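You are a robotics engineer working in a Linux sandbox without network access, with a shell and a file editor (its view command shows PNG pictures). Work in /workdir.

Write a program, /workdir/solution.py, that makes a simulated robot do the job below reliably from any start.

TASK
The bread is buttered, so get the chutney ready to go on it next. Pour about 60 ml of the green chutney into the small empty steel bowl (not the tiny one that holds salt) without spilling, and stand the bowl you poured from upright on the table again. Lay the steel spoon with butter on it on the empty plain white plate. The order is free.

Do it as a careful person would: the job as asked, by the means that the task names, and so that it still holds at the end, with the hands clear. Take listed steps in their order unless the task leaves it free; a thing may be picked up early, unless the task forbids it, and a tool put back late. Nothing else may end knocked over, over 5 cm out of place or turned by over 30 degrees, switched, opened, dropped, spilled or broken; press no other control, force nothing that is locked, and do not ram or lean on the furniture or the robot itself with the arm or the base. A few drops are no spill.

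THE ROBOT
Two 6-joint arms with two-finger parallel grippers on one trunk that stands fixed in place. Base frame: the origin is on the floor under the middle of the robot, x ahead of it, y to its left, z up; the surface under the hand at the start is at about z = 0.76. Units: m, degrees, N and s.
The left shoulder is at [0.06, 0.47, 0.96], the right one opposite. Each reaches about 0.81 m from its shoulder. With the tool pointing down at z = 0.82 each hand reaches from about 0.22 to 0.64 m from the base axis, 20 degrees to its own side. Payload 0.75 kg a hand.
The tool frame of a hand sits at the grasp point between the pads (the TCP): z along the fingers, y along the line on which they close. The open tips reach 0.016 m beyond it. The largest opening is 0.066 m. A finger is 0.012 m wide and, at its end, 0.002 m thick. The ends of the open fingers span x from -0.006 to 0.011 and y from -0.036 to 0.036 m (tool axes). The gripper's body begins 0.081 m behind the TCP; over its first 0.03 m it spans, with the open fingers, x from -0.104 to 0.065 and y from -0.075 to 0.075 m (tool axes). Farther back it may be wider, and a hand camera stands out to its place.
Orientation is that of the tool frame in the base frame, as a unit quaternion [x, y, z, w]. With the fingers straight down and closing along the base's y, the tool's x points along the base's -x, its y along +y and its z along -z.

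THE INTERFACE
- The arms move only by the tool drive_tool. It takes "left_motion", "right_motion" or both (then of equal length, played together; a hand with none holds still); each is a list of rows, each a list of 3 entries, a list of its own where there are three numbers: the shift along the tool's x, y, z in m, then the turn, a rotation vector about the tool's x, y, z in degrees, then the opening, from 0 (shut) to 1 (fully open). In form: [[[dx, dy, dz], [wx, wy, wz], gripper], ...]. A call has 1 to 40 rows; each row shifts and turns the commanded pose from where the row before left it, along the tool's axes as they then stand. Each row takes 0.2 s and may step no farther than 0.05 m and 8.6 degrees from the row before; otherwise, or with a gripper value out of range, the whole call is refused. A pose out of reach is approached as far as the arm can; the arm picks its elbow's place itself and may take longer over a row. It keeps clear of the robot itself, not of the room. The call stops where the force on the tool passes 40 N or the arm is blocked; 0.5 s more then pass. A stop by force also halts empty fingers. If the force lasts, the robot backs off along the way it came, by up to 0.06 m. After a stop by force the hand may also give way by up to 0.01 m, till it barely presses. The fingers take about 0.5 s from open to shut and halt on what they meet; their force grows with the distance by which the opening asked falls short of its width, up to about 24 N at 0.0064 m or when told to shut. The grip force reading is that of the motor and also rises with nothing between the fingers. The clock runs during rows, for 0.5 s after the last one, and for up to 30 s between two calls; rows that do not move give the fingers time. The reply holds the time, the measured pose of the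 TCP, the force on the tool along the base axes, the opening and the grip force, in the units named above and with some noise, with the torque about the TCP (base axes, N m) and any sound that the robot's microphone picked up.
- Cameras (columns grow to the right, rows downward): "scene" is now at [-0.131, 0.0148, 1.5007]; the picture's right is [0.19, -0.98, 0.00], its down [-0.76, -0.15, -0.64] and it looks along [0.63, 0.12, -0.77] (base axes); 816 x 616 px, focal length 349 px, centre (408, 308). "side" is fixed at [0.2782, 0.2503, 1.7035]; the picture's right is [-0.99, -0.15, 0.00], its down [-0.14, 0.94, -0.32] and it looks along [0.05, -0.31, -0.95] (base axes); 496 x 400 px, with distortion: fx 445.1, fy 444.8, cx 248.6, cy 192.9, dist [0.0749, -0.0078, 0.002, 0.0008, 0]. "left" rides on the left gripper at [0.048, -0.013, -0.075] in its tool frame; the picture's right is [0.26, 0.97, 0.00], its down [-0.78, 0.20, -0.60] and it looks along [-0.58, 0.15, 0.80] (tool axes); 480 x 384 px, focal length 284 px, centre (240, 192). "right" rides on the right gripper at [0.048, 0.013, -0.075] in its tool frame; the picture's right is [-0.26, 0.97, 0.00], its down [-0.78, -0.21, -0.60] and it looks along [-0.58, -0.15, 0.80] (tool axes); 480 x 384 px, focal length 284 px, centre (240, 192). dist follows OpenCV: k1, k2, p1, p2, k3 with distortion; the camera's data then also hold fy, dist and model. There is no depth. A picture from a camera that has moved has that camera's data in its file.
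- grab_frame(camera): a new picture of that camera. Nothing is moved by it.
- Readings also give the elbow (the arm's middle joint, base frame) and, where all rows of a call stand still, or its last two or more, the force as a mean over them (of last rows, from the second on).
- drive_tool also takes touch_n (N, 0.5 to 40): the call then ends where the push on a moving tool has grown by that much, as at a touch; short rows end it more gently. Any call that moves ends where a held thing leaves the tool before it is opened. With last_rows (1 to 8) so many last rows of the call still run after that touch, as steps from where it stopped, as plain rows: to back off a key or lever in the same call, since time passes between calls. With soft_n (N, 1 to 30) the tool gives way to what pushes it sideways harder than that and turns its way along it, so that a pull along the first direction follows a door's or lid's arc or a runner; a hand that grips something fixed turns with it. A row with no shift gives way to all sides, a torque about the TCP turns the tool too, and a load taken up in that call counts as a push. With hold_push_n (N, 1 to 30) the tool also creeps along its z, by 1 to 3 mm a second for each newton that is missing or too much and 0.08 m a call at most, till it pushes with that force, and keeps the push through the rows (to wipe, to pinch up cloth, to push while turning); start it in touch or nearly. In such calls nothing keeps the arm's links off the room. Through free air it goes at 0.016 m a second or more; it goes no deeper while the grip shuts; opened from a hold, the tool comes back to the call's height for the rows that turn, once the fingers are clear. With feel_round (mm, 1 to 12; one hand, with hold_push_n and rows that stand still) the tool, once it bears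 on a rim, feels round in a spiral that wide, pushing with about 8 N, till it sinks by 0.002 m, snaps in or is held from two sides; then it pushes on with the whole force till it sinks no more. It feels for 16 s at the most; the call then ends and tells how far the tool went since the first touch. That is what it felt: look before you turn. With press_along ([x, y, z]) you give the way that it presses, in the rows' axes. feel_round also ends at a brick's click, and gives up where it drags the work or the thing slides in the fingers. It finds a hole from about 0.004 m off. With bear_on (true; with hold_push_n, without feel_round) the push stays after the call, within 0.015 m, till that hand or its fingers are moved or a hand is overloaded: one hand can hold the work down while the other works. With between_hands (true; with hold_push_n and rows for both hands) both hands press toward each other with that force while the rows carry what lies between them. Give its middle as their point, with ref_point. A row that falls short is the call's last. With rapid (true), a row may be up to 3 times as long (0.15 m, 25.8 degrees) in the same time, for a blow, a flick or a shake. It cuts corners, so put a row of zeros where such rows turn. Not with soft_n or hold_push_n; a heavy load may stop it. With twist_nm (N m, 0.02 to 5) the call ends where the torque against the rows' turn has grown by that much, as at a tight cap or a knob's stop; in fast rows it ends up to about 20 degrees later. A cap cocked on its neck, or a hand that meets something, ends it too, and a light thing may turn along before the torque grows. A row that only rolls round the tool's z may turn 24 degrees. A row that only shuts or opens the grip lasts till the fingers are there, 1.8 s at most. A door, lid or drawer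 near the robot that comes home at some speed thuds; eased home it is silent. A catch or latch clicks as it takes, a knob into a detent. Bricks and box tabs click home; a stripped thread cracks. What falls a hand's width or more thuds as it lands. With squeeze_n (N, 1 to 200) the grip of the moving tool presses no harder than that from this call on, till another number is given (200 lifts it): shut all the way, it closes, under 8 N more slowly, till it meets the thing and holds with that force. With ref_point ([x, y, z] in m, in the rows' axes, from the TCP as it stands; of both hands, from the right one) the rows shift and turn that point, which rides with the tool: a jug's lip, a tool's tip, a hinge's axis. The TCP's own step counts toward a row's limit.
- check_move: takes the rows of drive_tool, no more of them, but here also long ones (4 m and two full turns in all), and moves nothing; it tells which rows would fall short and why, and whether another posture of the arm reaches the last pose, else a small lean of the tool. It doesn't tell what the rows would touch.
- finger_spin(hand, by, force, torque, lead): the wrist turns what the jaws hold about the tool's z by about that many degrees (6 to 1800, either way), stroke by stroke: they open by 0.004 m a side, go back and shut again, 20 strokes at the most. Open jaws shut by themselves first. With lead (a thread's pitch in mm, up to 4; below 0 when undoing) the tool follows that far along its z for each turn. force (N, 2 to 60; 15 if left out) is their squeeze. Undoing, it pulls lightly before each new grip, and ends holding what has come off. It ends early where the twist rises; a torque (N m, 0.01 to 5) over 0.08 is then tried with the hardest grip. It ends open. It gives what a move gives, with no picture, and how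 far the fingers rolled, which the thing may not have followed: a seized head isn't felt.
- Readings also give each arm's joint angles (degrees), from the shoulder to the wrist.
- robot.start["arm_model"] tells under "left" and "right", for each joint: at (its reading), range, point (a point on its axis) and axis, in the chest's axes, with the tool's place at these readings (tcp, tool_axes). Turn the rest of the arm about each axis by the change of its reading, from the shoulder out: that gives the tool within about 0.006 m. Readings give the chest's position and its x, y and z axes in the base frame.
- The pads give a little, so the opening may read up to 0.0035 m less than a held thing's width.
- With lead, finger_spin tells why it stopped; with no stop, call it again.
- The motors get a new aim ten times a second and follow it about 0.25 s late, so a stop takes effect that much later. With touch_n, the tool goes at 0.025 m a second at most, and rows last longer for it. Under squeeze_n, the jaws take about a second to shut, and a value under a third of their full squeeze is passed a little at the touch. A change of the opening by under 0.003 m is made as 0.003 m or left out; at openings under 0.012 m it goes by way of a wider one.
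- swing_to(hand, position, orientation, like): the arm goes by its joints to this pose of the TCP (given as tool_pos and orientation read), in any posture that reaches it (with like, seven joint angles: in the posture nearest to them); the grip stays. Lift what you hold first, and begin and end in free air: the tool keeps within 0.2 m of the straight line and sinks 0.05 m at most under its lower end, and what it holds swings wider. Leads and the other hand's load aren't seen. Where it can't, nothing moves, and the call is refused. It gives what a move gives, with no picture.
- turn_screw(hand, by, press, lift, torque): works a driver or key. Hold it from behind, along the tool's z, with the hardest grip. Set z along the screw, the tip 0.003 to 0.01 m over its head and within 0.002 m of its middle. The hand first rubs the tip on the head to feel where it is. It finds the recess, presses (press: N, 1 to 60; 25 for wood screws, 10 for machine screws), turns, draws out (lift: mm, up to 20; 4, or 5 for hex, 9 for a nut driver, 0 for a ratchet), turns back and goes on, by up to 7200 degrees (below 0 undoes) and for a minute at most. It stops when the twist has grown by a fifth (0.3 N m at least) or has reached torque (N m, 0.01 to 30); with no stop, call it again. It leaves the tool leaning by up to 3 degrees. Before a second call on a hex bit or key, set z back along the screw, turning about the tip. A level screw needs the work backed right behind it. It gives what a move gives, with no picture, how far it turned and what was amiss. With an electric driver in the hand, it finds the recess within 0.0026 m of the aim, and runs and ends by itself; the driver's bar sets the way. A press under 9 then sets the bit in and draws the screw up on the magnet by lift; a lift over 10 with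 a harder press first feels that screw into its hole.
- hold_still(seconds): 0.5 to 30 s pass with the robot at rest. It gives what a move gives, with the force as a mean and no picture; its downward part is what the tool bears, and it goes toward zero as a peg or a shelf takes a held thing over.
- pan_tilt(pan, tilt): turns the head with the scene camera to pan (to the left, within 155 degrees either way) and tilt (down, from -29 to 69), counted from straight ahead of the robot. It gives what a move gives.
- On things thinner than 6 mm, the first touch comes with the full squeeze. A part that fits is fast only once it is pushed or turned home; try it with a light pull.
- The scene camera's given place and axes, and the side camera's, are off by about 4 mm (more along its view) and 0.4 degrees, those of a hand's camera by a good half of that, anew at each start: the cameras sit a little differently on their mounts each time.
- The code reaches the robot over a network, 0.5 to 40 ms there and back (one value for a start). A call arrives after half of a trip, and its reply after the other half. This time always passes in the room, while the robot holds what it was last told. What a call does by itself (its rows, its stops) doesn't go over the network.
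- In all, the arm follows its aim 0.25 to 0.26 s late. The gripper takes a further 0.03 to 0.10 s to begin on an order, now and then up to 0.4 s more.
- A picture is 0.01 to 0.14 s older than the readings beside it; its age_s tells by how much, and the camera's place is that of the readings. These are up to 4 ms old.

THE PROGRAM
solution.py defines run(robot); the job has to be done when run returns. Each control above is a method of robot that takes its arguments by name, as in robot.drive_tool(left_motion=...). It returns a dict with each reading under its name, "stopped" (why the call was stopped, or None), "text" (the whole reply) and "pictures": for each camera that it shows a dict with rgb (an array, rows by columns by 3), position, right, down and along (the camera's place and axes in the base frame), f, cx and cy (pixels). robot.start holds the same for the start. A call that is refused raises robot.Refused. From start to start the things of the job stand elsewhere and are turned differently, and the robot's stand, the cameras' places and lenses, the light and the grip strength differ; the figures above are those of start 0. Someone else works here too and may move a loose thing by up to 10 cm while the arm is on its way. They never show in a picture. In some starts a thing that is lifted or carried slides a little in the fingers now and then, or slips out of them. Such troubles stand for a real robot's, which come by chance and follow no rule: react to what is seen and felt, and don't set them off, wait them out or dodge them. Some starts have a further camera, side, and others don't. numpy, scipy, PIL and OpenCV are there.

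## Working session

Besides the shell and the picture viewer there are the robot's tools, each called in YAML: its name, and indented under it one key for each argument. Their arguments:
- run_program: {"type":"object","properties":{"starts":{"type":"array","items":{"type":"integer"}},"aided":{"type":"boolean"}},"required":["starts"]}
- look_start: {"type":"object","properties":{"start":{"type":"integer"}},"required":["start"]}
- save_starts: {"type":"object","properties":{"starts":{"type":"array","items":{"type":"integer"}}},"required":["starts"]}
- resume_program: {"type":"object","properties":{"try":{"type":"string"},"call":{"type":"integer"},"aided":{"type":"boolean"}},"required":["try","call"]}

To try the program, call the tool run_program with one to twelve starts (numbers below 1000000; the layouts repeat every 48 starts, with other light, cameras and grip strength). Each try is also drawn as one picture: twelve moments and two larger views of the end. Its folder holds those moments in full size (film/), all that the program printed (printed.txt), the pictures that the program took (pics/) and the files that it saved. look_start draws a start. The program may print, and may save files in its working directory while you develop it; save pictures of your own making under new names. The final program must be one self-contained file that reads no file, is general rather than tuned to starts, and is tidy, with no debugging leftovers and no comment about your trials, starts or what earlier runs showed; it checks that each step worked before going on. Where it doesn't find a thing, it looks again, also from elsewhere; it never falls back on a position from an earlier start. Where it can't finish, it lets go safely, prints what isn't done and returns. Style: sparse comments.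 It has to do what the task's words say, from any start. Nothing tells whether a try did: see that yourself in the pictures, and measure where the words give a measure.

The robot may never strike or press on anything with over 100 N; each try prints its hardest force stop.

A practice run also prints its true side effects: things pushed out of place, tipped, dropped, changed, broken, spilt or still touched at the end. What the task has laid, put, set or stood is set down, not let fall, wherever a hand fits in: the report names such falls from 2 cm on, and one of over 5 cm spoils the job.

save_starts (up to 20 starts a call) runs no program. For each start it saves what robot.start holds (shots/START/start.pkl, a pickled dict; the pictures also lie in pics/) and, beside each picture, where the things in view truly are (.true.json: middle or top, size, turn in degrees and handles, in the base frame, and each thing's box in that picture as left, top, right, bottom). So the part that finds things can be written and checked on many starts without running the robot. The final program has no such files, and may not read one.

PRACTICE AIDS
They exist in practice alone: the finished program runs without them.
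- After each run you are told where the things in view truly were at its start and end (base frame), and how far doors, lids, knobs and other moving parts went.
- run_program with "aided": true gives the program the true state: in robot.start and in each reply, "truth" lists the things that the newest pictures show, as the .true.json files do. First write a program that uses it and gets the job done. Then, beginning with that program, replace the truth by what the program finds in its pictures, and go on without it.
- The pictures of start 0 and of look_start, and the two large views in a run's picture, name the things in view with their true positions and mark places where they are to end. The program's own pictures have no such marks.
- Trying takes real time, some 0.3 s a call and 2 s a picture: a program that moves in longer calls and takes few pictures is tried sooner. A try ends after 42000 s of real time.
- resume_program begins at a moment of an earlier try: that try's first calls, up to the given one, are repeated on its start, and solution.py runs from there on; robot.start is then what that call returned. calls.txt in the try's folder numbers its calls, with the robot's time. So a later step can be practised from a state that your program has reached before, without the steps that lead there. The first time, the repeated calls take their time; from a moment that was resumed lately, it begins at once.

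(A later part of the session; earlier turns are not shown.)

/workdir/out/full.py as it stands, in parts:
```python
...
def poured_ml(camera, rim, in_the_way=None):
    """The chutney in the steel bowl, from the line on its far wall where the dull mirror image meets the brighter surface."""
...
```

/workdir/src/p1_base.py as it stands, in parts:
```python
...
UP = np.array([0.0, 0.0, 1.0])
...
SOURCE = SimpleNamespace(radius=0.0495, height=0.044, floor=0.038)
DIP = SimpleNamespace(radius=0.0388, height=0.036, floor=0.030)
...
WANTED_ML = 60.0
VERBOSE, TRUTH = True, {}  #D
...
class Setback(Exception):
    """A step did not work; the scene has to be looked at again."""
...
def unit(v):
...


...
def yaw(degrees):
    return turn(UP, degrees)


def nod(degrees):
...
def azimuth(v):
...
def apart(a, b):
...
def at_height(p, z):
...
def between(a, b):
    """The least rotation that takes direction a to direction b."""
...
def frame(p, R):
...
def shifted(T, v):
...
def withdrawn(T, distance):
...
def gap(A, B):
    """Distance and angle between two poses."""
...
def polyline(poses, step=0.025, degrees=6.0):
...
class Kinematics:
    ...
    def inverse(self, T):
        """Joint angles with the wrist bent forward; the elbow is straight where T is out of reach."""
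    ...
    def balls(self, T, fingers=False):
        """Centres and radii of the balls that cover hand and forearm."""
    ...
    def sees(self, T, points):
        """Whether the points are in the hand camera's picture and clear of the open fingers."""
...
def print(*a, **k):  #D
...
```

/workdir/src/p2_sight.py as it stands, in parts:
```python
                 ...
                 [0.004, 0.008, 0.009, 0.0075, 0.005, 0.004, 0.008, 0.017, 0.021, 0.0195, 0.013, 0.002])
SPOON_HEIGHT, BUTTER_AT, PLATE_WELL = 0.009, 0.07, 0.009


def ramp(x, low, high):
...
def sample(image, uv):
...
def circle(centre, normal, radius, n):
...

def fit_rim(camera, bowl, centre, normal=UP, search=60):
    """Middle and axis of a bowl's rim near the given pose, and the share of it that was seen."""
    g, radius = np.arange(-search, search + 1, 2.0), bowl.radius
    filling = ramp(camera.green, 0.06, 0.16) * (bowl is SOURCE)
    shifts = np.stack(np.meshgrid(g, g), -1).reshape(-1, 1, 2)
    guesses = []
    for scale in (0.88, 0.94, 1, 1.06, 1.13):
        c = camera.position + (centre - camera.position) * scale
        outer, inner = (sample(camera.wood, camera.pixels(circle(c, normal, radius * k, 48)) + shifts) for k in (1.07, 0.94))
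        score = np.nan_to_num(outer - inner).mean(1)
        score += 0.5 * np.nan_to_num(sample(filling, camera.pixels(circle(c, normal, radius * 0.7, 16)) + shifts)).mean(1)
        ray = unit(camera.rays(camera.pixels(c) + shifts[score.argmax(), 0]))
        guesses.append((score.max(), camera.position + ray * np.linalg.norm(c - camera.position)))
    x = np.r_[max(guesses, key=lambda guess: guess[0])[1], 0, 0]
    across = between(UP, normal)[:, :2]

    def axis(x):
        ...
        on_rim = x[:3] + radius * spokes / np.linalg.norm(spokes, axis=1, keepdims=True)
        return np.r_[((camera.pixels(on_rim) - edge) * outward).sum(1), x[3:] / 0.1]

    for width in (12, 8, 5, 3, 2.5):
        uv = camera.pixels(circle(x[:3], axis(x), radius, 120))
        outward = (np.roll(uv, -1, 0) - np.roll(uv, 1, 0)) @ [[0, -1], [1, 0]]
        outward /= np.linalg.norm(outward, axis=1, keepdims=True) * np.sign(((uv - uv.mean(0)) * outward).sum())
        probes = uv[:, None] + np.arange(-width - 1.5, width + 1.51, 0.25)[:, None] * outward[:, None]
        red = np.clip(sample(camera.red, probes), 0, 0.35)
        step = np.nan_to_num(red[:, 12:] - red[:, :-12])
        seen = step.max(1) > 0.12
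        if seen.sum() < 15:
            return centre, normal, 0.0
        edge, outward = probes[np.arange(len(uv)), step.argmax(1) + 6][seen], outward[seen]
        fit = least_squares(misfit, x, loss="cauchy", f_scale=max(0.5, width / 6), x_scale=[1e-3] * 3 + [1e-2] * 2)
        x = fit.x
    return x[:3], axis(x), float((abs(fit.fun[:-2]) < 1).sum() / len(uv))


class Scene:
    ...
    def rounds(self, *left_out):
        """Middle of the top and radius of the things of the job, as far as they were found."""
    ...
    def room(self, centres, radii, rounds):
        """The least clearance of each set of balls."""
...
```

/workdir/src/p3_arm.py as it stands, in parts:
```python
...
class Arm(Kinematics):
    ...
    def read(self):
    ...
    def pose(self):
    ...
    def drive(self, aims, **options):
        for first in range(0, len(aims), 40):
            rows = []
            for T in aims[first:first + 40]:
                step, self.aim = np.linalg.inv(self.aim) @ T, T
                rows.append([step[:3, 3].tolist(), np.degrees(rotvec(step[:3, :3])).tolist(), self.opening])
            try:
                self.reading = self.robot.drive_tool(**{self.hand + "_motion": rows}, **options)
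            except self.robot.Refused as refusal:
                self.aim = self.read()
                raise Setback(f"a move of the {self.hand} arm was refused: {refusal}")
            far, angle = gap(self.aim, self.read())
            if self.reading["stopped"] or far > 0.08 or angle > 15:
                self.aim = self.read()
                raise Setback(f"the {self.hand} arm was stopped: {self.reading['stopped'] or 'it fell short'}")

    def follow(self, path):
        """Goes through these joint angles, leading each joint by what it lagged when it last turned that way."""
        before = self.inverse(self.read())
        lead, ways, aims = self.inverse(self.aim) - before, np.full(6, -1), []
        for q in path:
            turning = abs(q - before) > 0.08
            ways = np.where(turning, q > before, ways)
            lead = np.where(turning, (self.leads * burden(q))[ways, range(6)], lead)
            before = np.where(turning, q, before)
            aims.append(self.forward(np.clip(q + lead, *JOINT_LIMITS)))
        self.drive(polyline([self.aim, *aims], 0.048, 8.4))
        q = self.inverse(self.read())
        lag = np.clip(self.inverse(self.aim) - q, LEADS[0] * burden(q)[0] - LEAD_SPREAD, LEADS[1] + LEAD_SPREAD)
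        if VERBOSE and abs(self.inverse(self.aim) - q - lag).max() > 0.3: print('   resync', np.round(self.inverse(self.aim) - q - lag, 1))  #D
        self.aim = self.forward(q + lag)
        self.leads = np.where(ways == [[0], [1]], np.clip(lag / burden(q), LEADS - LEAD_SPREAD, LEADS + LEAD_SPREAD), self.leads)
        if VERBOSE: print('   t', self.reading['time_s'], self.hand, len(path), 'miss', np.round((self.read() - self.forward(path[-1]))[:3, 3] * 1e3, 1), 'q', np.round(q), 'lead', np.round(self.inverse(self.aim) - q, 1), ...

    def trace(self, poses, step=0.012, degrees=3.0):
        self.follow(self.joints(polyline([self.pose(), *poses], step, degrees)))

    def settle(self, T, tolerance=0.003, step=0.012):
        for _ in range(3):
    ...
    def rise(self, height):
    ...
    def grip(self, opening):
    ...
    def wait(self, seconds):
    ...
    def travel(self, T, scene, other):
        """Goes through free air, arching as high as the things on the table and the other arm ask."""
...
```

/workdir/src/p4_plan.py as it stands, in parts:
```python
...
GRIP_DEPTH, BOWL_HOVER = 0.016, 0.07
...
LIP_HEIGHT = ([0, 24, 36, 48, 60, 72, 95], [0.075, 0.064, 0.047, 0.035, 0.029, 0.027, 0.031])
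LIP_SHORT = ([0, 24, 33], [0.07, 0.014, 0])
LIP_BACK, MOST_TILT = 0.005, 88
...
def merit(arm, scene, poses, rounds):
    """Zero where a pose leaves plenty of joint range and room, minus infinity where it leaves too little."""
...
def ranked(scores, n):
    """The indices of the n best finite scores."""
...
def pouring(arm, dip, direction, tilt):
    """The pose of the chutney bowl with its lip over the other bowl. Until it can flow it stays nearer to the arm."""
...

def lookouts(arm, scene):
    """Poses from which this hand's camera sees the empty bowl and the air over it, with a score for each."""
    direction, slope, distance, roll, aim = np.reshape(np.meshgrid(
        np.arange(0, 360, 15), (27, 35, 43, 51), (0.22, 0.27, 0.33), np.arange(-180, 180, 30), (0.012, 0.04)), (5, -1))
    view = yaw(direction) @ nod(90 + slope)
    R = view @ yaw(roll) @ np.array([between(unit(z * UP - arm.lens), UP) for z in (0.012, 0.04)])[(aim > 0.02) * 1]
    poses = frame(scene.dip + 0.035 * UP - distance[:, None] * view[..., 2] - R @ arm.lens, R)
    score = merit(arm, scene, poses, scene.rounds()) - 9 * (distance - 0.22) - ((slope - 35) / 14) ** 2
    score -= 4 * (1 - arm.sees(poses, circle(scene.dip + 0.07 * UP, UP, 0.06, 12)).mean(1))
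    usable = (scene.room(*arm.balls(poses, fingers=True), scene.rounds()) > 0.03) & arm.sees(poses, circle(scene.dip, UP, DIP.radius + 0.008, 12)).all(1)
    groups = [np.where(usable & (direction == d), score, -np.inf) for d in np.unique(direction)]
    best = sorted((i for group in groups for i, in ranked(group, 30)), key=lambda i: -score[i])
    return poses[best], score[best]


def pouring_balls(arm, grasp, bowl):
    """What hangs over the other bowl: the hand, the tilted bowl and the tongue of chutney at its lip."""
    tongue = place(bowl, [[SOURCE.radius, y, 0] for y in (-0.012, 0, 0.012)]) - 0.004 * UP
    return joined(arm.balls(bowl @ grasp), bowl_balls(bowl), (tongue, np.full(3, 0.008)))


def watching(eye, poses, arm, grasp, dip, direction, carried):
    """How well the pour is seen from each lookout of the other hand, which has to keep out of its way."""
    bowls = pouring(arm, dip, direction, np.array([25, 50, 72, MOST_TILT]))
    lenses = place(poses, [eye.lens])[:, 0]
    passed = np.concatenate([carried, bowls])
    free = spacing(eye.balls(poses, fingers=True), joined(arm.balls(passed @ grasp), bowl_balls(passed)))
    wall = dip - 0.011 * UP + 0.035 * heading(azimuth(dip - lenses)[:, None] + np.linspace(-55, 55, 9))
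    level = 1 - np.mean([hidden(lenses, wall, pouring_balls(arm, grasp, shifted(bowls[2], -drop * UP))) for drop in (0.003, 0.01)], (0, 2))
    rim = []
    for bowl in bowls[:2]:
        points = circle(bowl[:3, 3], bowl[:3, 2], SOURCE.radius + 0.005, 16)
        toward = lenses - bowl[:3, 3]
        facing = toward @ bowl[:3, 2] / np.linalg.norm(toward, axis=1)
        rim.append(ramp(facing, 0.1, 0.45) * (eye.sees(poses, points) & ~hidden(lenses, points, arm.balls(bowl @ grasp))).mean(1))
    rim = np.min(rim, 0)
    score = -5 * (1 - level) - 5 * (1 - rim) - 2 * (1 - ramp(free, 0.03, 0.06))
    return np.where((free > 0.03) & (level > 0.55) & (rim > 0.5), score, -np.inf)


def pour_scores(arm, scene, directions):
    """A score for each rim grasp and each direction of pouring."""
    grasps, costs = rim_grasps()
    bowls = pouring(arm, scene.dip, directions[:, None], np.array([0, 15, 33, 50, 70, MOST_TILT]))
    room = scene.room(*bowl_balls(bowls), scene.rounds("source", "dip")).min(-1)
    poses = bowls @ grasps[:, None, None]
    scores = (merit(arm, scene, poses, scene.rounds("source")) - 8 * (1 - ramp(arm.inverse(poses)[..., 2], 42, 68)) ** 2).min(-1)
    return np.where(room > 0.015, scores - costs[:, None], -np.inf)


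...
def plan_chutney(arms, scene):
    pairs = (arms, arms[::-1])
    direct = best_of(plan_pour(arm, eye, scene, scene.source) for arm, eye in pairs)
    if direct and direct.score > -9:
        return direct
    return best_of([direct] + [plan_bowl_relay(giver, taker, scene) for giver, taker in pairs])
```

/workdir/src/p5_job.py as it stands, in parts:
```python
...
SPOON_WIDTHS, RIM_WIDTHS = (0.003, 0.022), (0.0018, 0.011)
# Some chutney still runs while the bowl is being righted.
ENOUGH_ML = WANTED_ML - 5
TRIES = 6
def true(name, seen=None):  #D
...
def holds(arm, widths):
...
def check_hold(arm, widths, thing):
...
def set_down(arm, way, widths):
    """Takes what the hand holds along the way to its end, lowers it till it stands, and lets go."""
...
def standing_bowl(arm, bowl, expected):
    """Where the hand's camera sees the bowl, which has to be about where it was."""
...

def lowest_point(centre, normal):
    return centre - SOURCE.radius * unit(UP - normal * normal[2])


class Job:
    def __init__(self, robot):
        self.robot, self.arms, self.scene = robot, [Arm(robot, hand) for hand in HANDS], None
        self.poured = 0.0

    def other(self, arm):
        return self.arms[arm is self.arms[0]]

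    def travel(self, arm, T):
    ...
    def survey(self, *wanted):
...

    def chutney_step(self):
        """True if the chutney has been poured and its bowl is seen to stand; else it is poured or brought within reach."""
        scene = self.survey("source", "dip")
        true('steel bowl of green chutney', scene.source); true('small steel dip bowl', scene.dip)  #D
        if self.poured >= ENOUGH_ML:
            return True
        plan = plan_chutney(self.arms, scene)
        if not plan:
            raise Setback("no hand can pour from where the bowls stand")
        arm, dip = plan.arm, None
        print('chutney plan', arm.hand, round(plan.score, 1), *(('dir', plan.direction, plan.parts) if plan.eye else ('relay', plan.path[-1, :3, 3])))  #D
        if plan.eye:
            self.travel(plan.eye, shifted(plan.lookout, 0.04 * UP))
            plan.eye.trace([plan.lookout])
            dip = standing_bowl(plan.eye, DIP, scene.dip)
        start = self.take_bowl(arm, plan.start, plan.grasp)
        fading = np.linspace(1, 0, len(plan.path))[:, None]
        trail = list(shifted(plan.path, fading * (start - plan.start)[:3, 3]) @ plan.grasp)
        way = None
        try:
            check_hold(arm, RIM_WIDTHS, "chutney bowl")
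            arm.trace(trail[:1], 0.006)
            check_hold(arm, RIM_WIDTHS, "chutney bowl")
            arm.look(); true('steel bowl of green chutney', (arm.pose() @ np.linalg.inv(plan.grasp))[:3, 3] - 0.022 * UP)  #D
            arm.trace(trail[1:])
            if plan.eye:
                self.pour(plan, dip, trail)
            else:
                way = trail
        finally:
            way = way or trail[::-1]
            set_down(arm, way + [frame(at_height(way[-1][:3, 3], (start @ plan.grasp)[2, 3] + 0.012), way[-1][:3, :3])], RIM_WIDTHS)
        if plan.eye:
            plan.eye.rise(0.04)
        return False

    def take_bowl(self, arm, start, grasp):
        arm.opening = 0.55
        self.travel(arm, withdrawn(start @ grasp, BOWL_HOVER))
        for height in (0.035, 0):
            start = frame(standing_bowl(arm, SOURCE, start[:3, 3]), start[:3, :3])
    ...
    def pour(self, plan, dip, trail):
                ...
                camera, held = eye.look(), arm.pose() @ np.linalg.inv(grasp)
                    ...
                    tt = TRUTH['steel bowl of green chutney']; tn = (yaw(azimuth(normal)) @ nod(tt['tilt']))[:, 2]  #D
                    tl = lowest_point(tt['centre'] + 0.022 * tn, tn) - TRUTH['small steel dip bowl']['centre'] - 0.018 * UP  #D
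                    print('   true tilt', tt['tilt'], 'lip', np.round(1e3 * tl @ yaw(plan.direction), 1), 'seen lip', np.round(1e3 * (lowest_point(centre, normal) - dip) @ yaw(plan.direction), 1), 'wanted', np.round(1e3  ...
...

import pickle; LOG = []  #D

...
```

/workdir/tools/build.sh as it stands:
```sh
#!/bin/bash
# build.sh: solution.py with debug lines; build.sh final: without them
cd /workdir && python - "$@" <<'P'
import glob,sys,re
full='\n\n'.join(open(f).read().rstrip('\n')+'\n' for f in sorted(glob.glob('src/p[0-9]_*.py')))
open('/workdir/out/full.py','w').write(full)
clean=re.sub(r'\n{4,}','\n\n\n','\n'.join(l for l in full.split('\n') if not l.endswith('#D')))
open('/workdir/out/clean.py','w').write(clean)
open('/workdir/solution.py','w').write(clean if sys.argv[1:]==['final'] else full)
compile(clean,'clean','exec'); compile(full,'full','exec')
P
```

```bash
cd /workdir && python - <<'E'
p='src/p2_sight.py'; s=open(p).read()
s=s.replace('''def fit_rim(camera, bowl, centre, normal=UP, search=60):
    """Middle and axis of a bowl's rim near the given pose, and the share of it that was seen."""
    g, radius = np.arange(-search, search + 1, 2.0), bowl.radius
    filling = ramp(camera.green, 0.06, 0.16) * (bowl is SOURCE)
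''','''def fit_rim(camera, bowl, centre, normal=UP, search=60, lifted=False):
    """Middle and axis of a bowl's rim near the given pose, and the share of it that was seen.

    A standing bowl ends where the wood begins. Of the lifted one, the edge of its green inside is taken.
    """
    outside, radius = (1 - ramp(camera.green, 0, 0.3), GREEN_RADIUS) if lifted else (ramp(camera.red, 0, 0.35), bowl.radius)
    around, filling = ramp(outside, 0.17, 0.63), ramp(camera.green, 0.06, 0.16) * (bowl is SOURCE)
    g = np.arange(-search, search + 1, 2.0)
''')
s=s.replace("outer, inner = (sample(camera.wood, camera.pixels","outer, inner = (sample(around, camera.pixels")
s=s.replace('''        red = np.clip(sample(camera.red, probes), 0, 0.35)
        step = np.nan_to_num(red[:, 12:] - red[:, :-12])
        seen = step.max(1) > 0.12
''','''        profiles = sample(outside, probes)
        step = np.nan_to_num(profiles[:, 12:] - profiles[:, :-12])
        seen = step.max(1) > 0.34
''')
s=s.replace("SPOON_HEIGHT, BUTTER_AT, PLATE_WELL = 0.009, 0.07, 0.009\n","SPOON_HEIGHT, BUTTER_AT, PLATE_WELL = 0.009, 0.07, 0.009\nGREEN_RADIUS = 0.0463\n")
open(p,'w').write(s)

p='src/p3_arm.py'; s=open(p).read()
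s=s.replace('''        self.drive(polyline([self.aim, *aims], 0.048, 8.4))
        q = self.inverse(self.read())
''','''        try:
            self.drive(polyline([self.aim, *aims], 0.048, 8.4))
        except Setback:
            if not self.strained():
                raise
            ahead = min(abs(path - self.inverse(self.read())).max(1).argmin() + 2, len(path) - 1)
            self.swing(aims[ahead])
            if ahead + 1 < len(path):
                self.follow(path[ahead + 1:])
            return
        q = self.inverse(self.read())
''')
s=s.replace('''    def trace(self, poses''','''    def strained(self):
        """Whether a stop came from the joints' friction, which a nearly straight arm reads as a large level force."""
        return ("force" in (self.reading["stopped"] or "") and self.inverse(self.read())[2] < 62
                and abs(self.reading[self.hand + "_wrist_force"][2]) < 12)

    def swing(self, T):
        print('   SWING', np.round(self.inverse(self.read())), np.round(self.inverse(T)))  #D
        try:
            self.reading = self.robot.swing_to(hand=self.hand, position=T[:3, 3].tolist(), like=self.reading[self.hand + "_joint angles"],
                                               orientation=Rotation.from_matrix(T[:3, :3]).as_quat().tolist())
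        except self.robot.Refused as refusal:
            raise Setback(f"a swing of the {self.hand} arm was refused: {refusal}")
        self.aim = self.read() if self.reading["stopped"] else T

    def trace(self, poses''')
open(p,'w').write(s)

p='src/p4_plan.py'; s=open(p).read()
a=s.index("def lookouts("); b=s.index("def pouring_balls(")
s=s[:a]+'''def lookouts(arm, scene):
    """Poses from which this hand's camera sees the empty bowl and the air over it, with a score for each."""
    aims = np.array([between(unit(z * UP - arm.lens), UP) for z in (-0.01, 0.012, 0.04)])
    direction, slope, distance, roll, aim = np.reshape(np.meshgrid(
        np.arange(0, 360, 15), (25, 32, 39, 47), (0.23, 0.28, 0.33), np.arange(-180, 180, 30), range(len(aims))), (5, -1))
    view = yaw(direction) @ nod(90 + slope)
    R = view @ yaw(roll) @ aims[aim.astype(int)]
    poses = frame(scene.dip + 0.045 * UP - distance[:, None] * view[..., 2] - R @ arm.lens, R)
    score = merit(arm, scene, poses, scene.rounds()) - 6 * (distance - 0.23) - ((slope - 31) / 14) ** 2
    score -= 4 * (1 - arm.sees(poses, circle(scene.dip + 0.075 * UP, UP, 0.085, 16)).mean(1))
    usable = (scene.room(*arm.balls(poses, fingers=True), scene.rounds()) > 0.03) & arm.sees(poses, circle(scene.dip, UP, DIP.radius + 0.008, 12)).all(1)
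    groups = [np.where(usable & (direction == d), score, -np.inf) for d in np.unique(direction)]
    best = sorted((i for group in groups for i, in ranked(group, 40)), key=lambda i: -score[i])
    return poses[best], score[best]


'''+s[b:]
s=s.replace("np.array([25, 50, 72, MOST_TILT])","np.array([FIRST_LOOK, AIMED, 50, 72, MOST_TILT])")
s=s.replace("shifted(bowls[2], -drop * UP)","shifted(bowls[3], -drop * UP)")
s=s.replace('''    for bowl in bowls[:2]:
        points = circle(bowl[:3, 3], bowl[:3, 2], SOURCE.radius + 0.005, 16)
''','''    for bowl in bowls[:3]:
        points, margin = (circle(bowl[:3, 3], bowl[:3, 2], SOURCE.radius + extra, 16) for extra in (0, 0.016))
''')
s=s.replace("(eye.sees(poses, points) & ~hidden","(eye.sees(poses, margin) & ~hidden")
s=s.replace("score = -5 * (1 - level) - 5 * (1 - rim)","score = -5 * (1 - level) - 7 * (1 - rim)")
s=s.replace("LIP_SHORT = ([0, 24, 33], [0.07, 0.014, 0])","FIRST_LOOK, AIMED = 25, 33\nLIP_SHORT = ([0, FIRST_LOOK, AIMED], [0.07, 0.012, 0])")
s=s.replace("np.array([0, 15, 33, 50, 70, MOST_TILT])","np.array([0, 15, AIMED, 50, 70, MOST_TILT])")
s=s.replace("    if direct and direct.score > -9:","    if direct and direct.score > -10:")
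open(p,'w').write(s)
E
bash tools/build.sh; cd tools; python t_pour.py 0 1 3 5 6 7 10 16 25 26 28 34 35| cut -c1-200
```

```text
0 [ 0.48 -0.19] [0.55 0.  ] right -4.2 [-2.1 -0.8 -0.5 -0.8 35. ] dir 165 pick 165 el 62 view -45 33 0.3 0.8
1 [ 0.46 -0.17] relay right [ 0.48 -0.02] -8.7 7.9 THEN 1 [ 0.48 -0.02] [0.6  0.03] left -5.5 [-2.6 -1.3 -0.5 -1.1 49. ] dir 195 pick -165 el 58 view 60 33 0.3 7.9
3 [ 0.49 -0.25] [ 0.49 -0.01] right -3.4 [-1.1 -0.7 -0.5 -1.1 10. ] dir 150 pick 120 el 71 view -75 33 0.3 1.9
5 [ 0.53 -0.27] [ 0.6  -0.01] right -8.2 [-5.2 -1.8 -0.5 -0.8 61. ] dir 165 pick 105 el 59 view -45 33 0.3 0.7
6 [ 0.45 -0.21] [ 0.49 -0.08] right -2.2 [-0.5 -0.4 -0.5 -0.8 39. ] dir 135 pick 135 el 72 view -75 33 0.3 1.5
7 [ 0.47 -0.3 ] [ 0.56 -0.14] right -2.1 [-0.  -0.5 -0.5 -1.1 13. ] dir 135 pick 135 el 71 view -90 33 0.3 1.0
10 [ 0.5  -0.32] [ 0.54 -0.06] right -3.6 [-1.2 -0.8 -0.5 -1.1 10. ] dir 150 pick 105 el 71 view -75 33 0.3 1.9
16 [ 0.55 -0.24] [0.58 0.  ] right -6.0 [-3.9 -0.8 -0.5 -0.8 60. ] dir 150 pick 165 el 61 view -60 33 0.3 0.7
25 [ 0.53 -0.19] relay right [ 0.48 -0.  ] -5.9 6.3 THEN 25 [ 0.48 -0.  ] [0.54 0.16] left -3.8 [-0.5 -1.7 -0.8 -0.8 26. ] dir 240 pick -120 el 68 view 90 32 0.35 6.3
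26 [ 0.46 -0.07] [0.56 0.06] left -5.1 [-1.8 -1.7 -0.8 -0.8 48. ] dir 210 pick -150 el 77 view 75 32 0.35 1.4
28 [ 0.55 -0.27] [0.59 0.03] right -10.6 [-7.7 -1.6 -0.5 -0.8 61. ] dir 165 pick 105 el 52 view -45 33 0.3 3.5
34 [ 0.48 -0.13] [0.5 0.1] right -9.7 [-7.5 -0.8 -0.5 -0.8 60. ] dir 165 pick 165 el 51 view -45 33 0.3 1.6
35 [ 0.42 -0.25] [ 0.46 -0.12] right -2.3 [-0.5 -0.4 -0.5 -0.9 14. ] dir 150 pick 135 el 84 view -60 33 0.3 1.7
```

```bash
cd /workdir && python - <<'E'
p='src/p4_plan.py'; s=open(p).read()
s=s.replace("direct.score > -10","direct.score > -8.5")
open(p,'w').write(s)
p='src/p3_arm.py'; s=open(p).read()
s=s.replace('''        self.aim = self.read() if self.reading["stopped"] else T
''','''        self.aim = T
        self.check_arrival()
''')
s=s.replace('''            far, angle = gap(self.aim, self.read())
            if self.reading["stopped"] or far > 0.08 or angle > 15:
                self.aim = self.read()
                raise Setback(f"the {self.hand} arm was stopped: {self.reading['stopped'] or 'it fell short'}")
''','''            self.check_arrival()

    def check_arrival(self):
        far, angle = gap(self.aim, self.read())
        if self.reading["stopped"] or far > 0.08 or angle > 15:
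            self.aim = self.read()
            raise Setback(f"the {self.hand} arm was stopped: {self.reading['stopped'] or 'it fell short'}")
''')
open(p,'w').write(s)

p='src/p5_job.py'; s=open(p).read()
a=s.index("    def chutney_step(self):"); b=s.index("import pickle; LOG")
s=s[:a]+'''    def chutney_step(self):
        """True if the chutney has been poured and its bowl is seen to stand; else it is poured or brought within reach."""
        scene = self.survey("source", "dip")
        true('steel bowl of green chutney', scene.source); true('small steel dip bowl', scene.dip)  #D
        if self.poured >= ENOUGH_ML:
            return True
        plan = plan_chutney(self.arms, scene)
        if not plan:
            raise Setback("no hand can pour from where the bowls stand")
        print('chutney plan', plan.arm.hand, round(plan.score, 1), *(('dir', plan.direction, plan.parts) if plan.eye else ('relay', plan.path[-1, :3, 3])))  #D
        arm, pour = plan.arm, self.post_lookout(plan) if plan.eye else None
        start = self.take_bowl(arm, plan.start, plan.grasp)
        fading = np.linspace(1, 0, len(plan.path))[:, None]
        trail = shifted(plan.path, fading * (start - plan.start)[:3, 3]) @ plan.grasp
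        way = trail[:1]
        try:
            check_hold(arm, RIM_WIDTHS, "chutney bowl")
            arm.trace(way, 0.006)
            check_hold(arm, RIM_WIDTHS, "chutney bowl")
            if pour:
                pour.look()
            way = trail[::-1]
            arm.trace(trail[1:])
            if pour:
                pour.run()
            else:
                way = trail
        finally:
            if pour:
                self.poured = pour.level
                pickle.dump(LOG, open('log.pkl', 'wb'))  #D
            low = frame(at_height(way[-1][:3, 3], (start @ plan.grasp)[2, 3] + 0.012), way[-1][:3, :3])
            set_down(arm, [*way, low], RIM_WIDTHS)
        if pour:
            plan.eye.rise(0.04)
        return False

    def post_lookout(self, plan):
        eye, dip = plan.eye, self.scene.dip
        self.travel(eye, shifted(plan.lookout, 0.04 * UP))
        eye.trace([plan.lookout])
        eye.trace([shifted(plan.lookout, standing_bowl(eye, DIP, dip) - dip)])
        return Pour(plan, dip, dip - standing_bowl(eye, DIP, dip), self.poured)

    def take_bowl(self, arm, start, grasp):
        arm.opening = 0.55
        self.travel(arm, withdrawn(start @ grasp, BOWL_HOVER))
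        for height in (0.035, 0):
            start = frame(standing_bowl(arm, SOURCE, start[:3, 3]), start[:3, :3])
            true('steel bowl of green chutney', start[:3, 3] - 0.022 * UP)  #D
            arm.settle(withdrawn(start @ grasp, height), 0.0025 if height == 0 else 0.006, 0.008)
        arm.grip(0)
        return start


'''+s[b:]
a=s.index("class Job:")
s=s[:a]+'''class Pour:
    """One hand tilts the chutney bowl while the other hand's camera guides its lip and gauges the level."""

    def __init__(self, plan, dip, shift, level):
        self.arm, self.eye, self.grasp, self.direction = plan.arm, plan.eye, plan.grasp, plan.direction
        self.dip, self.shift, self.level, self.tilt = dip, shift, level, 0.0

    def held(self):
        return self.arm.pose() @ np.linalg.inv(self.grasp)

    def wanted(self, tilt):
        return pouring(self.arm, self.dip, self.direction, tilt)

    def tilt_to(self, tilt, degrees):
        tilts = np.linspace(self.tilt, tilt, max(2, int(abs(tilt - self.tilt) / degrees) + 1))[1:]
        self.arm.trace(self.wanted(tilts) @ self.grasp)
        self.tilt = tilt

    def look(self):
        check_hold(self.arm, RIM_WIDTHS, "chutney bowl")
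        camera = self.eye.look()
        camera.position += self.shift
        centre, _, share = fit_rim(camera, DIP, self.dip, search=8)
        LOG.append(dict(tilt=self.tilt, position=camera.position, axes=camera.axes, rgb=camera.rgb.astype(np.uint8), f=camera.focal, c=camera.centre, held=self.held(), grasp=self.grasp, dip=self.dip, tool=self.arm.pose(), hand=self.arm.hand, direction=self.direction, truth=dict(TRUTH), time=self.arm.reading['time_s']))  #D
        print('LOOK', len(LOG) - 1, 'tilt', round(self.tilt, 1), 'dip', round(share, 2), np.round(1e3 * (centre - self.dip), 1), end=' ')  #D
        if 'steel bowl of green chutney' in TRUTH and self.tilt:  #D
            tt = TRUTH['steel bowl of green chutney']; tn = (yaw(azimuth(self.held()[:3, 2])) @ nod(tt['tilt']))[:, 2]  #D
            tl = lowest_point(tt['centre'] + 0.022 * tn, tn) - TRUTH['small steel dip bowl']['centre'] - 0.018 * UP  #D
            print('true tilt', tt['tilt'], 'lip', np.round(1e3 * tl @ yaw(self.direction)), end=' ')  #D
        print('model', np.round(1e3 * (lowest_point(self.held()) - self.dip) @ yaw(self.direction)) if self.tilt else '')  #D
        if share < 0.25 or apart(centre, self.dip) > 0.008:
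            raise Setback("the empty bowl is not where it was")
        return camera

    def aim(self):
        """Finds how the bowl truly hangs, until two looks agree."""
        for tilt in (FIRST_LOOK, AIMED, AIMED, AIMED, AIMED):
            self.tilt_to(tilt, 2)
            held = self.held()
            centre, normal, share = fit_rim(self.look(), SOURCE, held[:3, 3], held[:3, 2], 40, lifted=True)
            seen = frame(centre, between(held[:3, 2], normal) @ held[:3, :3])
            far, angle = gap(held, seen)
            print('   held', round(share, 2), 'off', np.round(1e3 * (lowest_point(seen) - lowest_point(held)) @ yaw(self.direction), 1), 'angle', round(angle, 1), 'tilt', round(np.degrees(np.arccos(normal[2])), 1))  #D
            if share > 0.45 and far < 0.045 and angle < 20:
                self.grasp = np.linalg.inv(seen) @ self.arm.pose()
                if tilt == AIMED and far < 0.006 and angle < 4:
                    return
        raise Setback("the lip of the chutney bowl could not be brought over the other bowl")

    def gauge(self, seconds):
        self.arm.wait(seconds)
        level = poured_ml(self.look(), self.dip, pouring_balls(self.arm, self.grasp, self.held()))
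        print('   ML', level and round(level, 1))  #D
        if level is not None:
            self.level = level
        return level is not None

    def fill(self, tilt):
        """Tilts on in small steps till there seems to be enough or the level is lost from sight."""
        blind = 0
        while self.level < ENOUGH_ML and blind < 3 and tilt < MOST_TILT:
            before = self.level
            self.tilt_to(tilt, 1)
            blind = 0 if self.gauge(2.5) else blind + 1
            aside = apart(lowest_point(self.held()), lowest_point(self.wanted(tilt)))
            running = self.level > max(before + 4, 25)
            tilt += 0.3 if running or aside > 0.007 else float(np.clip((ENOUGH_ML - self.level) / 10, 1, 3))
        return tilt

    def run(self):
        try:
            self.aim()
            tilt = AIMED + 4
            for _ in range(5):
                tilt = self.fill(tilt)
                self.tilt_to(AIMED, 2)
                self.gauge(8)
                if self.level >= ENOUGH_ML or tilt >= MOST_TILT:
                    break
                tilt -= 3
        finally:
            if holds(self.arm, RIM_WIDTHS):
                self.tilt_to(0, 2)


'''+s[a:]
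s=s.replace('''def lowest_point(centre, normal):
    return centre - SOURCE.radius * unit(UP - normal * normal[2])
''','''def lowest_point(bowl):
    return bowl[:3, 3] - SOURCE.radius * unit(UP - bowl[:3, 2] * bowl[2, 2])
''')
s=s.replace("lowest_point(tt['centre'] + 0.022 * tn, tn)","lowest_point(frame(tt['centre'] + 0.022 * tn, between(UP, tn)))")
s=s.replace("ENOUGH_ML = WANTED_ML - 5","ENOUGH_ML = WANTED_ML - 6")
open(p,'w').write(s)
E
bash tools/build.sh; python -c "
import sys; sys.path.insert(0,'out'); import full, clean"
```

```text
(no output)
```

run_program:
  starts: [7,0,1,26]
  aided: true

```text
start 7: the program ran to its end; ended at 276 s after 144 calls; force stops 0; side effects: none; picture: runs/020_start7/film.png
truly, at the start (base frame, m): steel bowl of green chutney middle [0.472, -0.294, 0.782], turned -70.0 degrees; small steel dip bowl middle [0.565, -0.132, 0.778], turned 75.0 degrees; plank table top [0.47, -0.1, 0.76], turned -90.0 degrees; steel butter spoon middle [0.303, -0.231, 0.766], turned 77.0 degrees; side plate middle [0.36, 0.165, 0.77], turned -90.0 degrees; butter-smeared bread slice middle [0.312, -0.033, 0.786]; bread slice middle [0.298, -0.038, 0.773]; speckled side plate middle [0.296, -0.041, 0.769], turned -90.0 degrees; tomato ketchup bottle flip lid middle [0.675, -0.35, 0.96], turned to -0.0 degrees (shut 0.0, open 150.0); tomato slice middle [0.358, 0.343, 0.774], turned -15.0 degrees; lunch box lid middle [0.53, -0.523, 0.827], turned to -0.0 degrees (shut 0.0, open 105.0); tomato ketchup bottle middle [0.675, -0.35, 0.858], turned -98.0 degrees; tomato slice middle [0.364, 0.352, 0.767], turned -7.0 degrees; tomato slice middle [0.295, 0.36, 0.767], turned 33.0 degrees; tiny steel salt bowl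 middle [0.652, -0.255, 0.774], turned -90.0 degrees; block of soft butter middle [0.635, 0.261, 0.777]
truly, at the end (base frame, m): steel bowl of green chutney middle [0.468, -0.281, 0.782], turned -69.0 degrees; small steel dip bowl middle [0.565, -0.132, 0.778], turned 75.0 degrees; plank table top [0.47, -0.1, 0.76], turned -90.0 degrees; steel butter spoon middle [0.358, 0.14, 0.777], turned 71.0 degrees; side plate middle [0.36, 0.165, 0.77], turned -90.0 degrees; cucumber slice middle [0.316, 0.466, 0.767], turned 151.0 degrees; cucumber slice middle [0.358, 0.454, 0.771], turned 170.0 degrees; tomato slice middle [0.325, 0.413, 0.768], turned 171.0 degrees; cucumber slice middle [0.364, 0.463, 0.766], turned -95.0 degrees; steel plate of salad slices middle [0.34, 0.405, 0.769], turned -90.0 degrees; cucumber slice middle [0.399, 0.428, 0.766], turned 156.0 degrees; tomato slice middle [0.295, 0.36, 0.767], turned 33.0 degrees; tomato slice middle [0.358, 0.343, 0.774], turned -15.0 degrees; boiled potato slice middle [0.366, 0.598, 0.768], turned 171.0 degrees; tomato slice middle [0.364, 0.352, 0.767], turned -7.0 degrees; lunch box lid middle [0.53, -0.523, 0.827], turned to -0.0 degrees (shut 0.0, open 105.0)
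truly, parts that move: tomato ketchup bottle flip lid turns from 0 (shut) to 150 (open) degrees: -0 at the start, -0 to -0 on the way, -0 at the end; lunch box lid turns from 0 (shut) to 105 (open) degrees: -0 at the start, -0 to -0 on the way, -0 at the end; sandwich press lid turns from 0 (shut) to 100 (open) degrees: -0 at the start, -0 to -0 on the way, -0 at the end; dial turns from 0 (shut) to 355 (open) degrees: 0 at the start, 0 to 0 on the way, 0 at the end

start 0: the program ran to its end; ended at 216 s after 132 calls; force stops 0; side effects: none; picture: runs/020_start0/film.png
truly, at the start (base frame, m): steel bowl of green chutney middle [0.489, -0.192, 0.782], turned -155.0 degrees; small steel dip bowl middle [0.553, 0.001, 0.778], turned -32.0 degrees; plank table top [0.47, -0.1, 0.76], turned -90.0 degrees; steel butter spoon middle [0.303, -0.231, 0.766], turned 77.0 degrees; side plate middle [0.36, 0.165, 0.77], turned -90.0 degrees; butter-smeared bread slice middle [0.312, -0.033, 0.786]; bread slice middle [0.298, -0.038, 0.773]; speckled side plate middle [0.296, -0.041, 0.769], turned -90.0 degrees; tomato slice middle [0.358, 0.343, 0.774], turned -15.0 degrees; tomato slice middle [0.364, 0.352, 0.767], turned -7.0 degrees; tomato slice middle [0.295, 0.36, 0.767], turned 33.0 degrees; block of soft butter middle [0.635, 0.261, 0.777]; steel plate of salad slices middle [0.34, 0.405, 0.769], turned -90.0 degrees; tomato slice middle [0.325, 0.413, 0.768], turned 171.0 degrees; steel butter dish middle [0.635, 0.26, 0.767], turned -90.0 degrees; cucumber slice middle [0.399, 0.428, 0.766], turned 156.0 degrees
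truly, at the end (base frame, m): steel bowl of green chutney middle [0.487, -0.193, 0.782], turned -155.0 degrees; small steel dip bowl middle [0.553, 0.001, 0.778], turned -32.0 degrees; plank table top [0.47, -0.1, 0.76], turned -90.0 degrees; steel butter spoon middle [0.346, 0.164, 0.779], turned 71.0 degrees; side plate middle [0.36, 0.165, 0.77], turned -90.0 degrees; cucumber slice middle [0.316, 0.466, 0.767], turned 151.0 degrees; cucumber slice middle [0.358, 0.454, 0.771], turned 170.0 degrees; tomato slice middle [0.325, 0.413, 0.768], turned 171.0 degrees; cucumber slice middle [0.364, 0.463, 0.766], turned -95.0 degrees; steel plate of salad slices middle [0.34, 0.405, 0.769], turned -90.0 degrees; tomato slice middle [0.295, 0.36, 0.767], turned 33.0 degrees; cucumber slice middle [0.399, 0.428, 0.766], turned 156.0 degrees; tomato slice middle [0.358, 0.343, 0.774], turned -15.0 degrees; tomato slice middle [0.364, 0.352, 0.767], turned -7.0 degrees; boiled potato slice middle [0.366, 0.598, 0.768], turned 171.0 degrees; lunch box lid middle [0.53, -0.523, 0.827], turned to -0.0 degrees (shut 0.0, open 105.0)
truly, parts that move: lunch box lid turns from 0 (shut) to 105 (open) degrees: -0 at the start, -0 to -0 on the way, -0 at the end; sandwich press lid turns from 0 (shut) to 100 (open) degrees: -0 at the start, -0 to -0 on the way, -0 at the end; tomato ketchup bottle flip lid turns from 0 (shut) to 150 (open) degrees: -0 at the start, -0 to -0 on the way, -0 at the end; dial turns from 0 (shut) to 355 (open) degrees: 0 at the start, 0 to 0 on the way, 0 at the end

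start 1: the program ran to its end; ended at 1230 s after 765 calls; force stops 0; side effects: none; picture: runs/020_start1/film.png
truly, at the start (base frame, m): steel bowl of green chutney middle [0.464, -0.169, 0.782], turned -2.0 degrees; small steel dip bowl middle [0.605, 0.033, 0.778], turned 0.0 degrees; plank table top [0.47, -0.05, 0.76], turned -90.0 degrees; steel butter spoon middle [0.303, -0.181, 0.766], turned 77.0 degrees; side plate middle [0.36, 0.215, 0.77], turned -90.0 degrees; butter-smeared bread slice middle [0.312, 0.017, 0.786]; bread slice middle [0.298, 0.012, 0.773]; speckled side plate middle [0.296, 0.01, 0.769], turned -90.0 degrees; tomato ketchup bottle flip lid middle [0.675, -0.3, 0.96], turned to -0.0 degrees (shut 0.0, open 150.0); tomato slice middle [0.358, 0.393, 0.774], turned -15.0 degrees; tiny steel salt bowl middle [0.652, -0.205, 0.774], turned -90.0 degrees; tomato ketchup bottle middle [0.675, -0.3, 0.858], turned -98.0 degrees; tomato slice middle [0.295, 0.41, 0.767], turned 33.0 degrees; tomato slice middle [0.364, 0.402, 0.767], turned -7.0 degrees; lunch box lid middle [0.53, -0.473, 0.827], turned to -0.0 degrees (shut 0.0, open 105.0)
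truly, at the end (base frame, m): steel bowl of green chutney middle [0.505, -0.008, 0.782], turned 6.0 degrees; small steel dip bowl middle [0.605, 0.033, 0.778], turned 0.0 degrees; plank table top [0.47, -0.05, 0.76], turned -90.0 degrees; steel butter spoon middle [0.34, 0.207, 0.777], turned 73.0 degrees; side plate middle [0.36, 0.215, 0.77], turned -90.0 degrees; tomato slice middle [0.325, 0.463, 0.768], turned 171.0 degrees; cucumber slice middle [0.358, 0.504, 0.771], turned 170.0 degrees; cucumber slice middle [0.316, 0.517, 0.767], turned 151.0 degrees; tomato slice middle [0.295, 0.41, 0.767], turned 33.0 degrees; steel plate of salad slices middle [0.34, 0.455, 0.769], turned -90.0 degrees; tomato slice middle [0.358, 0.393, 0.774], turned -15.0 degrees; cucumber slice middle [0.364, 0.513, 0.766], turned -95.0 degrees; tomato slice middle [0.364, 0.402, 0.767], turned -7.0 degrees; cucumber slice middle [0.399, 0.479, 0.766], turned 156.0 degrees; lunch box lid middle [0.53, -0.473, 0.827], turned to -0.0 degrees (shut 0.0, open 105.0); boiled potato slice middle [0.366, 0.648, 0.768], turned 171.0 degrees
truly, parts that move: tomato ketchup bottle flip lid turns from 0 (shut) to 150 (open) degrees: -0 at the start, -0 to -0 on the way, -0 at the end; lunch box lid turns from 0 (shut) to 105 (open) degrees: -0 at the start, -0 to -0 on the way, -0 at the end; dial turns from 0 (shut) to 355 (open) degrees: 0 at the start, 0 to 0 on the way, 0 at the end; sandwich press lid turns from 0 (shut) to 100 (open) degrees: -0 at the start, -0 to -0 on the way, -0 at the end

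start 26: the program ran to its end; ended at 181 s after 64 calls; force stops 0; side effects: none; picture: runs/020_start26/film.png
truly, at the start (base frame, m): steel bowl of green chutney middle [0.461, -0.076, 0.782], turned 86.0 degrees; small steel dip bowl middle [0.559, 0.059, 0.778], turned -116.0 degrees; plank table top [0.47, -0.05, 0.76], turned -90.0 degrees; steel butter spoon middle [0.303, -0.181, 0.766], turned 77.0 degrees; side plate middle [0.36, 0.215, 0.77], turned -90.0 degrees; butter-smeared bread slice middle [0.312, 0.017, 0.786]; bread slice middle [0.298, 0.012, 0.773]; speckled side plate middle [0.296, 0.009, 0.769], turned -90.0 degrees; tomato slice middle [0.358, 0.393, 0.774], turned -15.0 degrees; tomato slice middle [0.364, 0.402, 0.767], turned -7.0 degrees; tomato slice middle [0.295, 0.41, 0.767], turned 33.0 degrees; tomato ketchup bottle flip lid middle [0.675, -0.3, 0.96], turned to -0.0 degrees (shut 0.0, open 150.0); steel plate of salad slices middle [0.34, 0.455, 0.769], turned -90.0 degrees; tomato slice middle [0.325, 0.463, 0.768], turned 171.0 degrees; tomato ketchup bottle middle [0.675, -0.3, 0.858], turned -98.0 degrees; tiny steel salt bowl middle [0.652, -0.205, 0.774], turned -90.0 degrees
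truly, at the end (base frame, m): steel bowl of green chutney middle [0.461, -0.076, 0.782], turned 86.0 degrees; small steel dip bowl middle [0.559, 0.059, 0.778], turned -116.0 degrees; plank table top [0.47, -0.05, 0.76], turned -90.0 degrees; steel butter spoon middle [0.35, 0.186, 0.777], turned 72.0 degrees; side plate middle [0.36, 0.215, 0.77], turned -90.0 degrees; tomato slice middle [0.325, 0.463, 0.768], turned 171.0 degrees; cucumber slice middle [0.358, 0.504, 0.771], turned 170.0 degrees; cucumber slice middle [0.316, 0.516, 0.767], turned 151.0 degrees; tomato slice middle [0.295, 0.41, 0.767], turned 33.0 degrees; steel plate of salad slices middle [0.34, 0.455, 0.769], turned -90.0 degrees; tomato slice middle [0.358, 0.393, 0.774], turned -15.0 degrees; cucumber slice middle [0.364, 0.513, 0.766], turned -95.0 degrees; tomato slice middle [0.364, 0.402, 0.767], turned -7.0 degrees; cucumber slice middle [0.399, 0.478, 0.766], turned 156.0 degrees; lunch box lid middle [0.53, -0.473, 0.827], turned to -0.0 degrees (shut 0.0, open 105.0); boiled potato slice middle [0.366, 0.648, 0.768], turned 171.0 degrees
truly, parts that move: tomato ketchup bottle flip lid turns from 0 (shut) to 150 (open) degrees: -0 at the start, -0 to -0 on the way, -0 at the end; lunch box lid turns from 0 (shut) to 105 (open) degrees: -0 at the start, -0 to -0 on the way, -0 at the end; sandwich press lid turns from 0 (shut) to 100 (open) degrees: -0 at the start, -0 to -0 on the way, -0 at the end
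```

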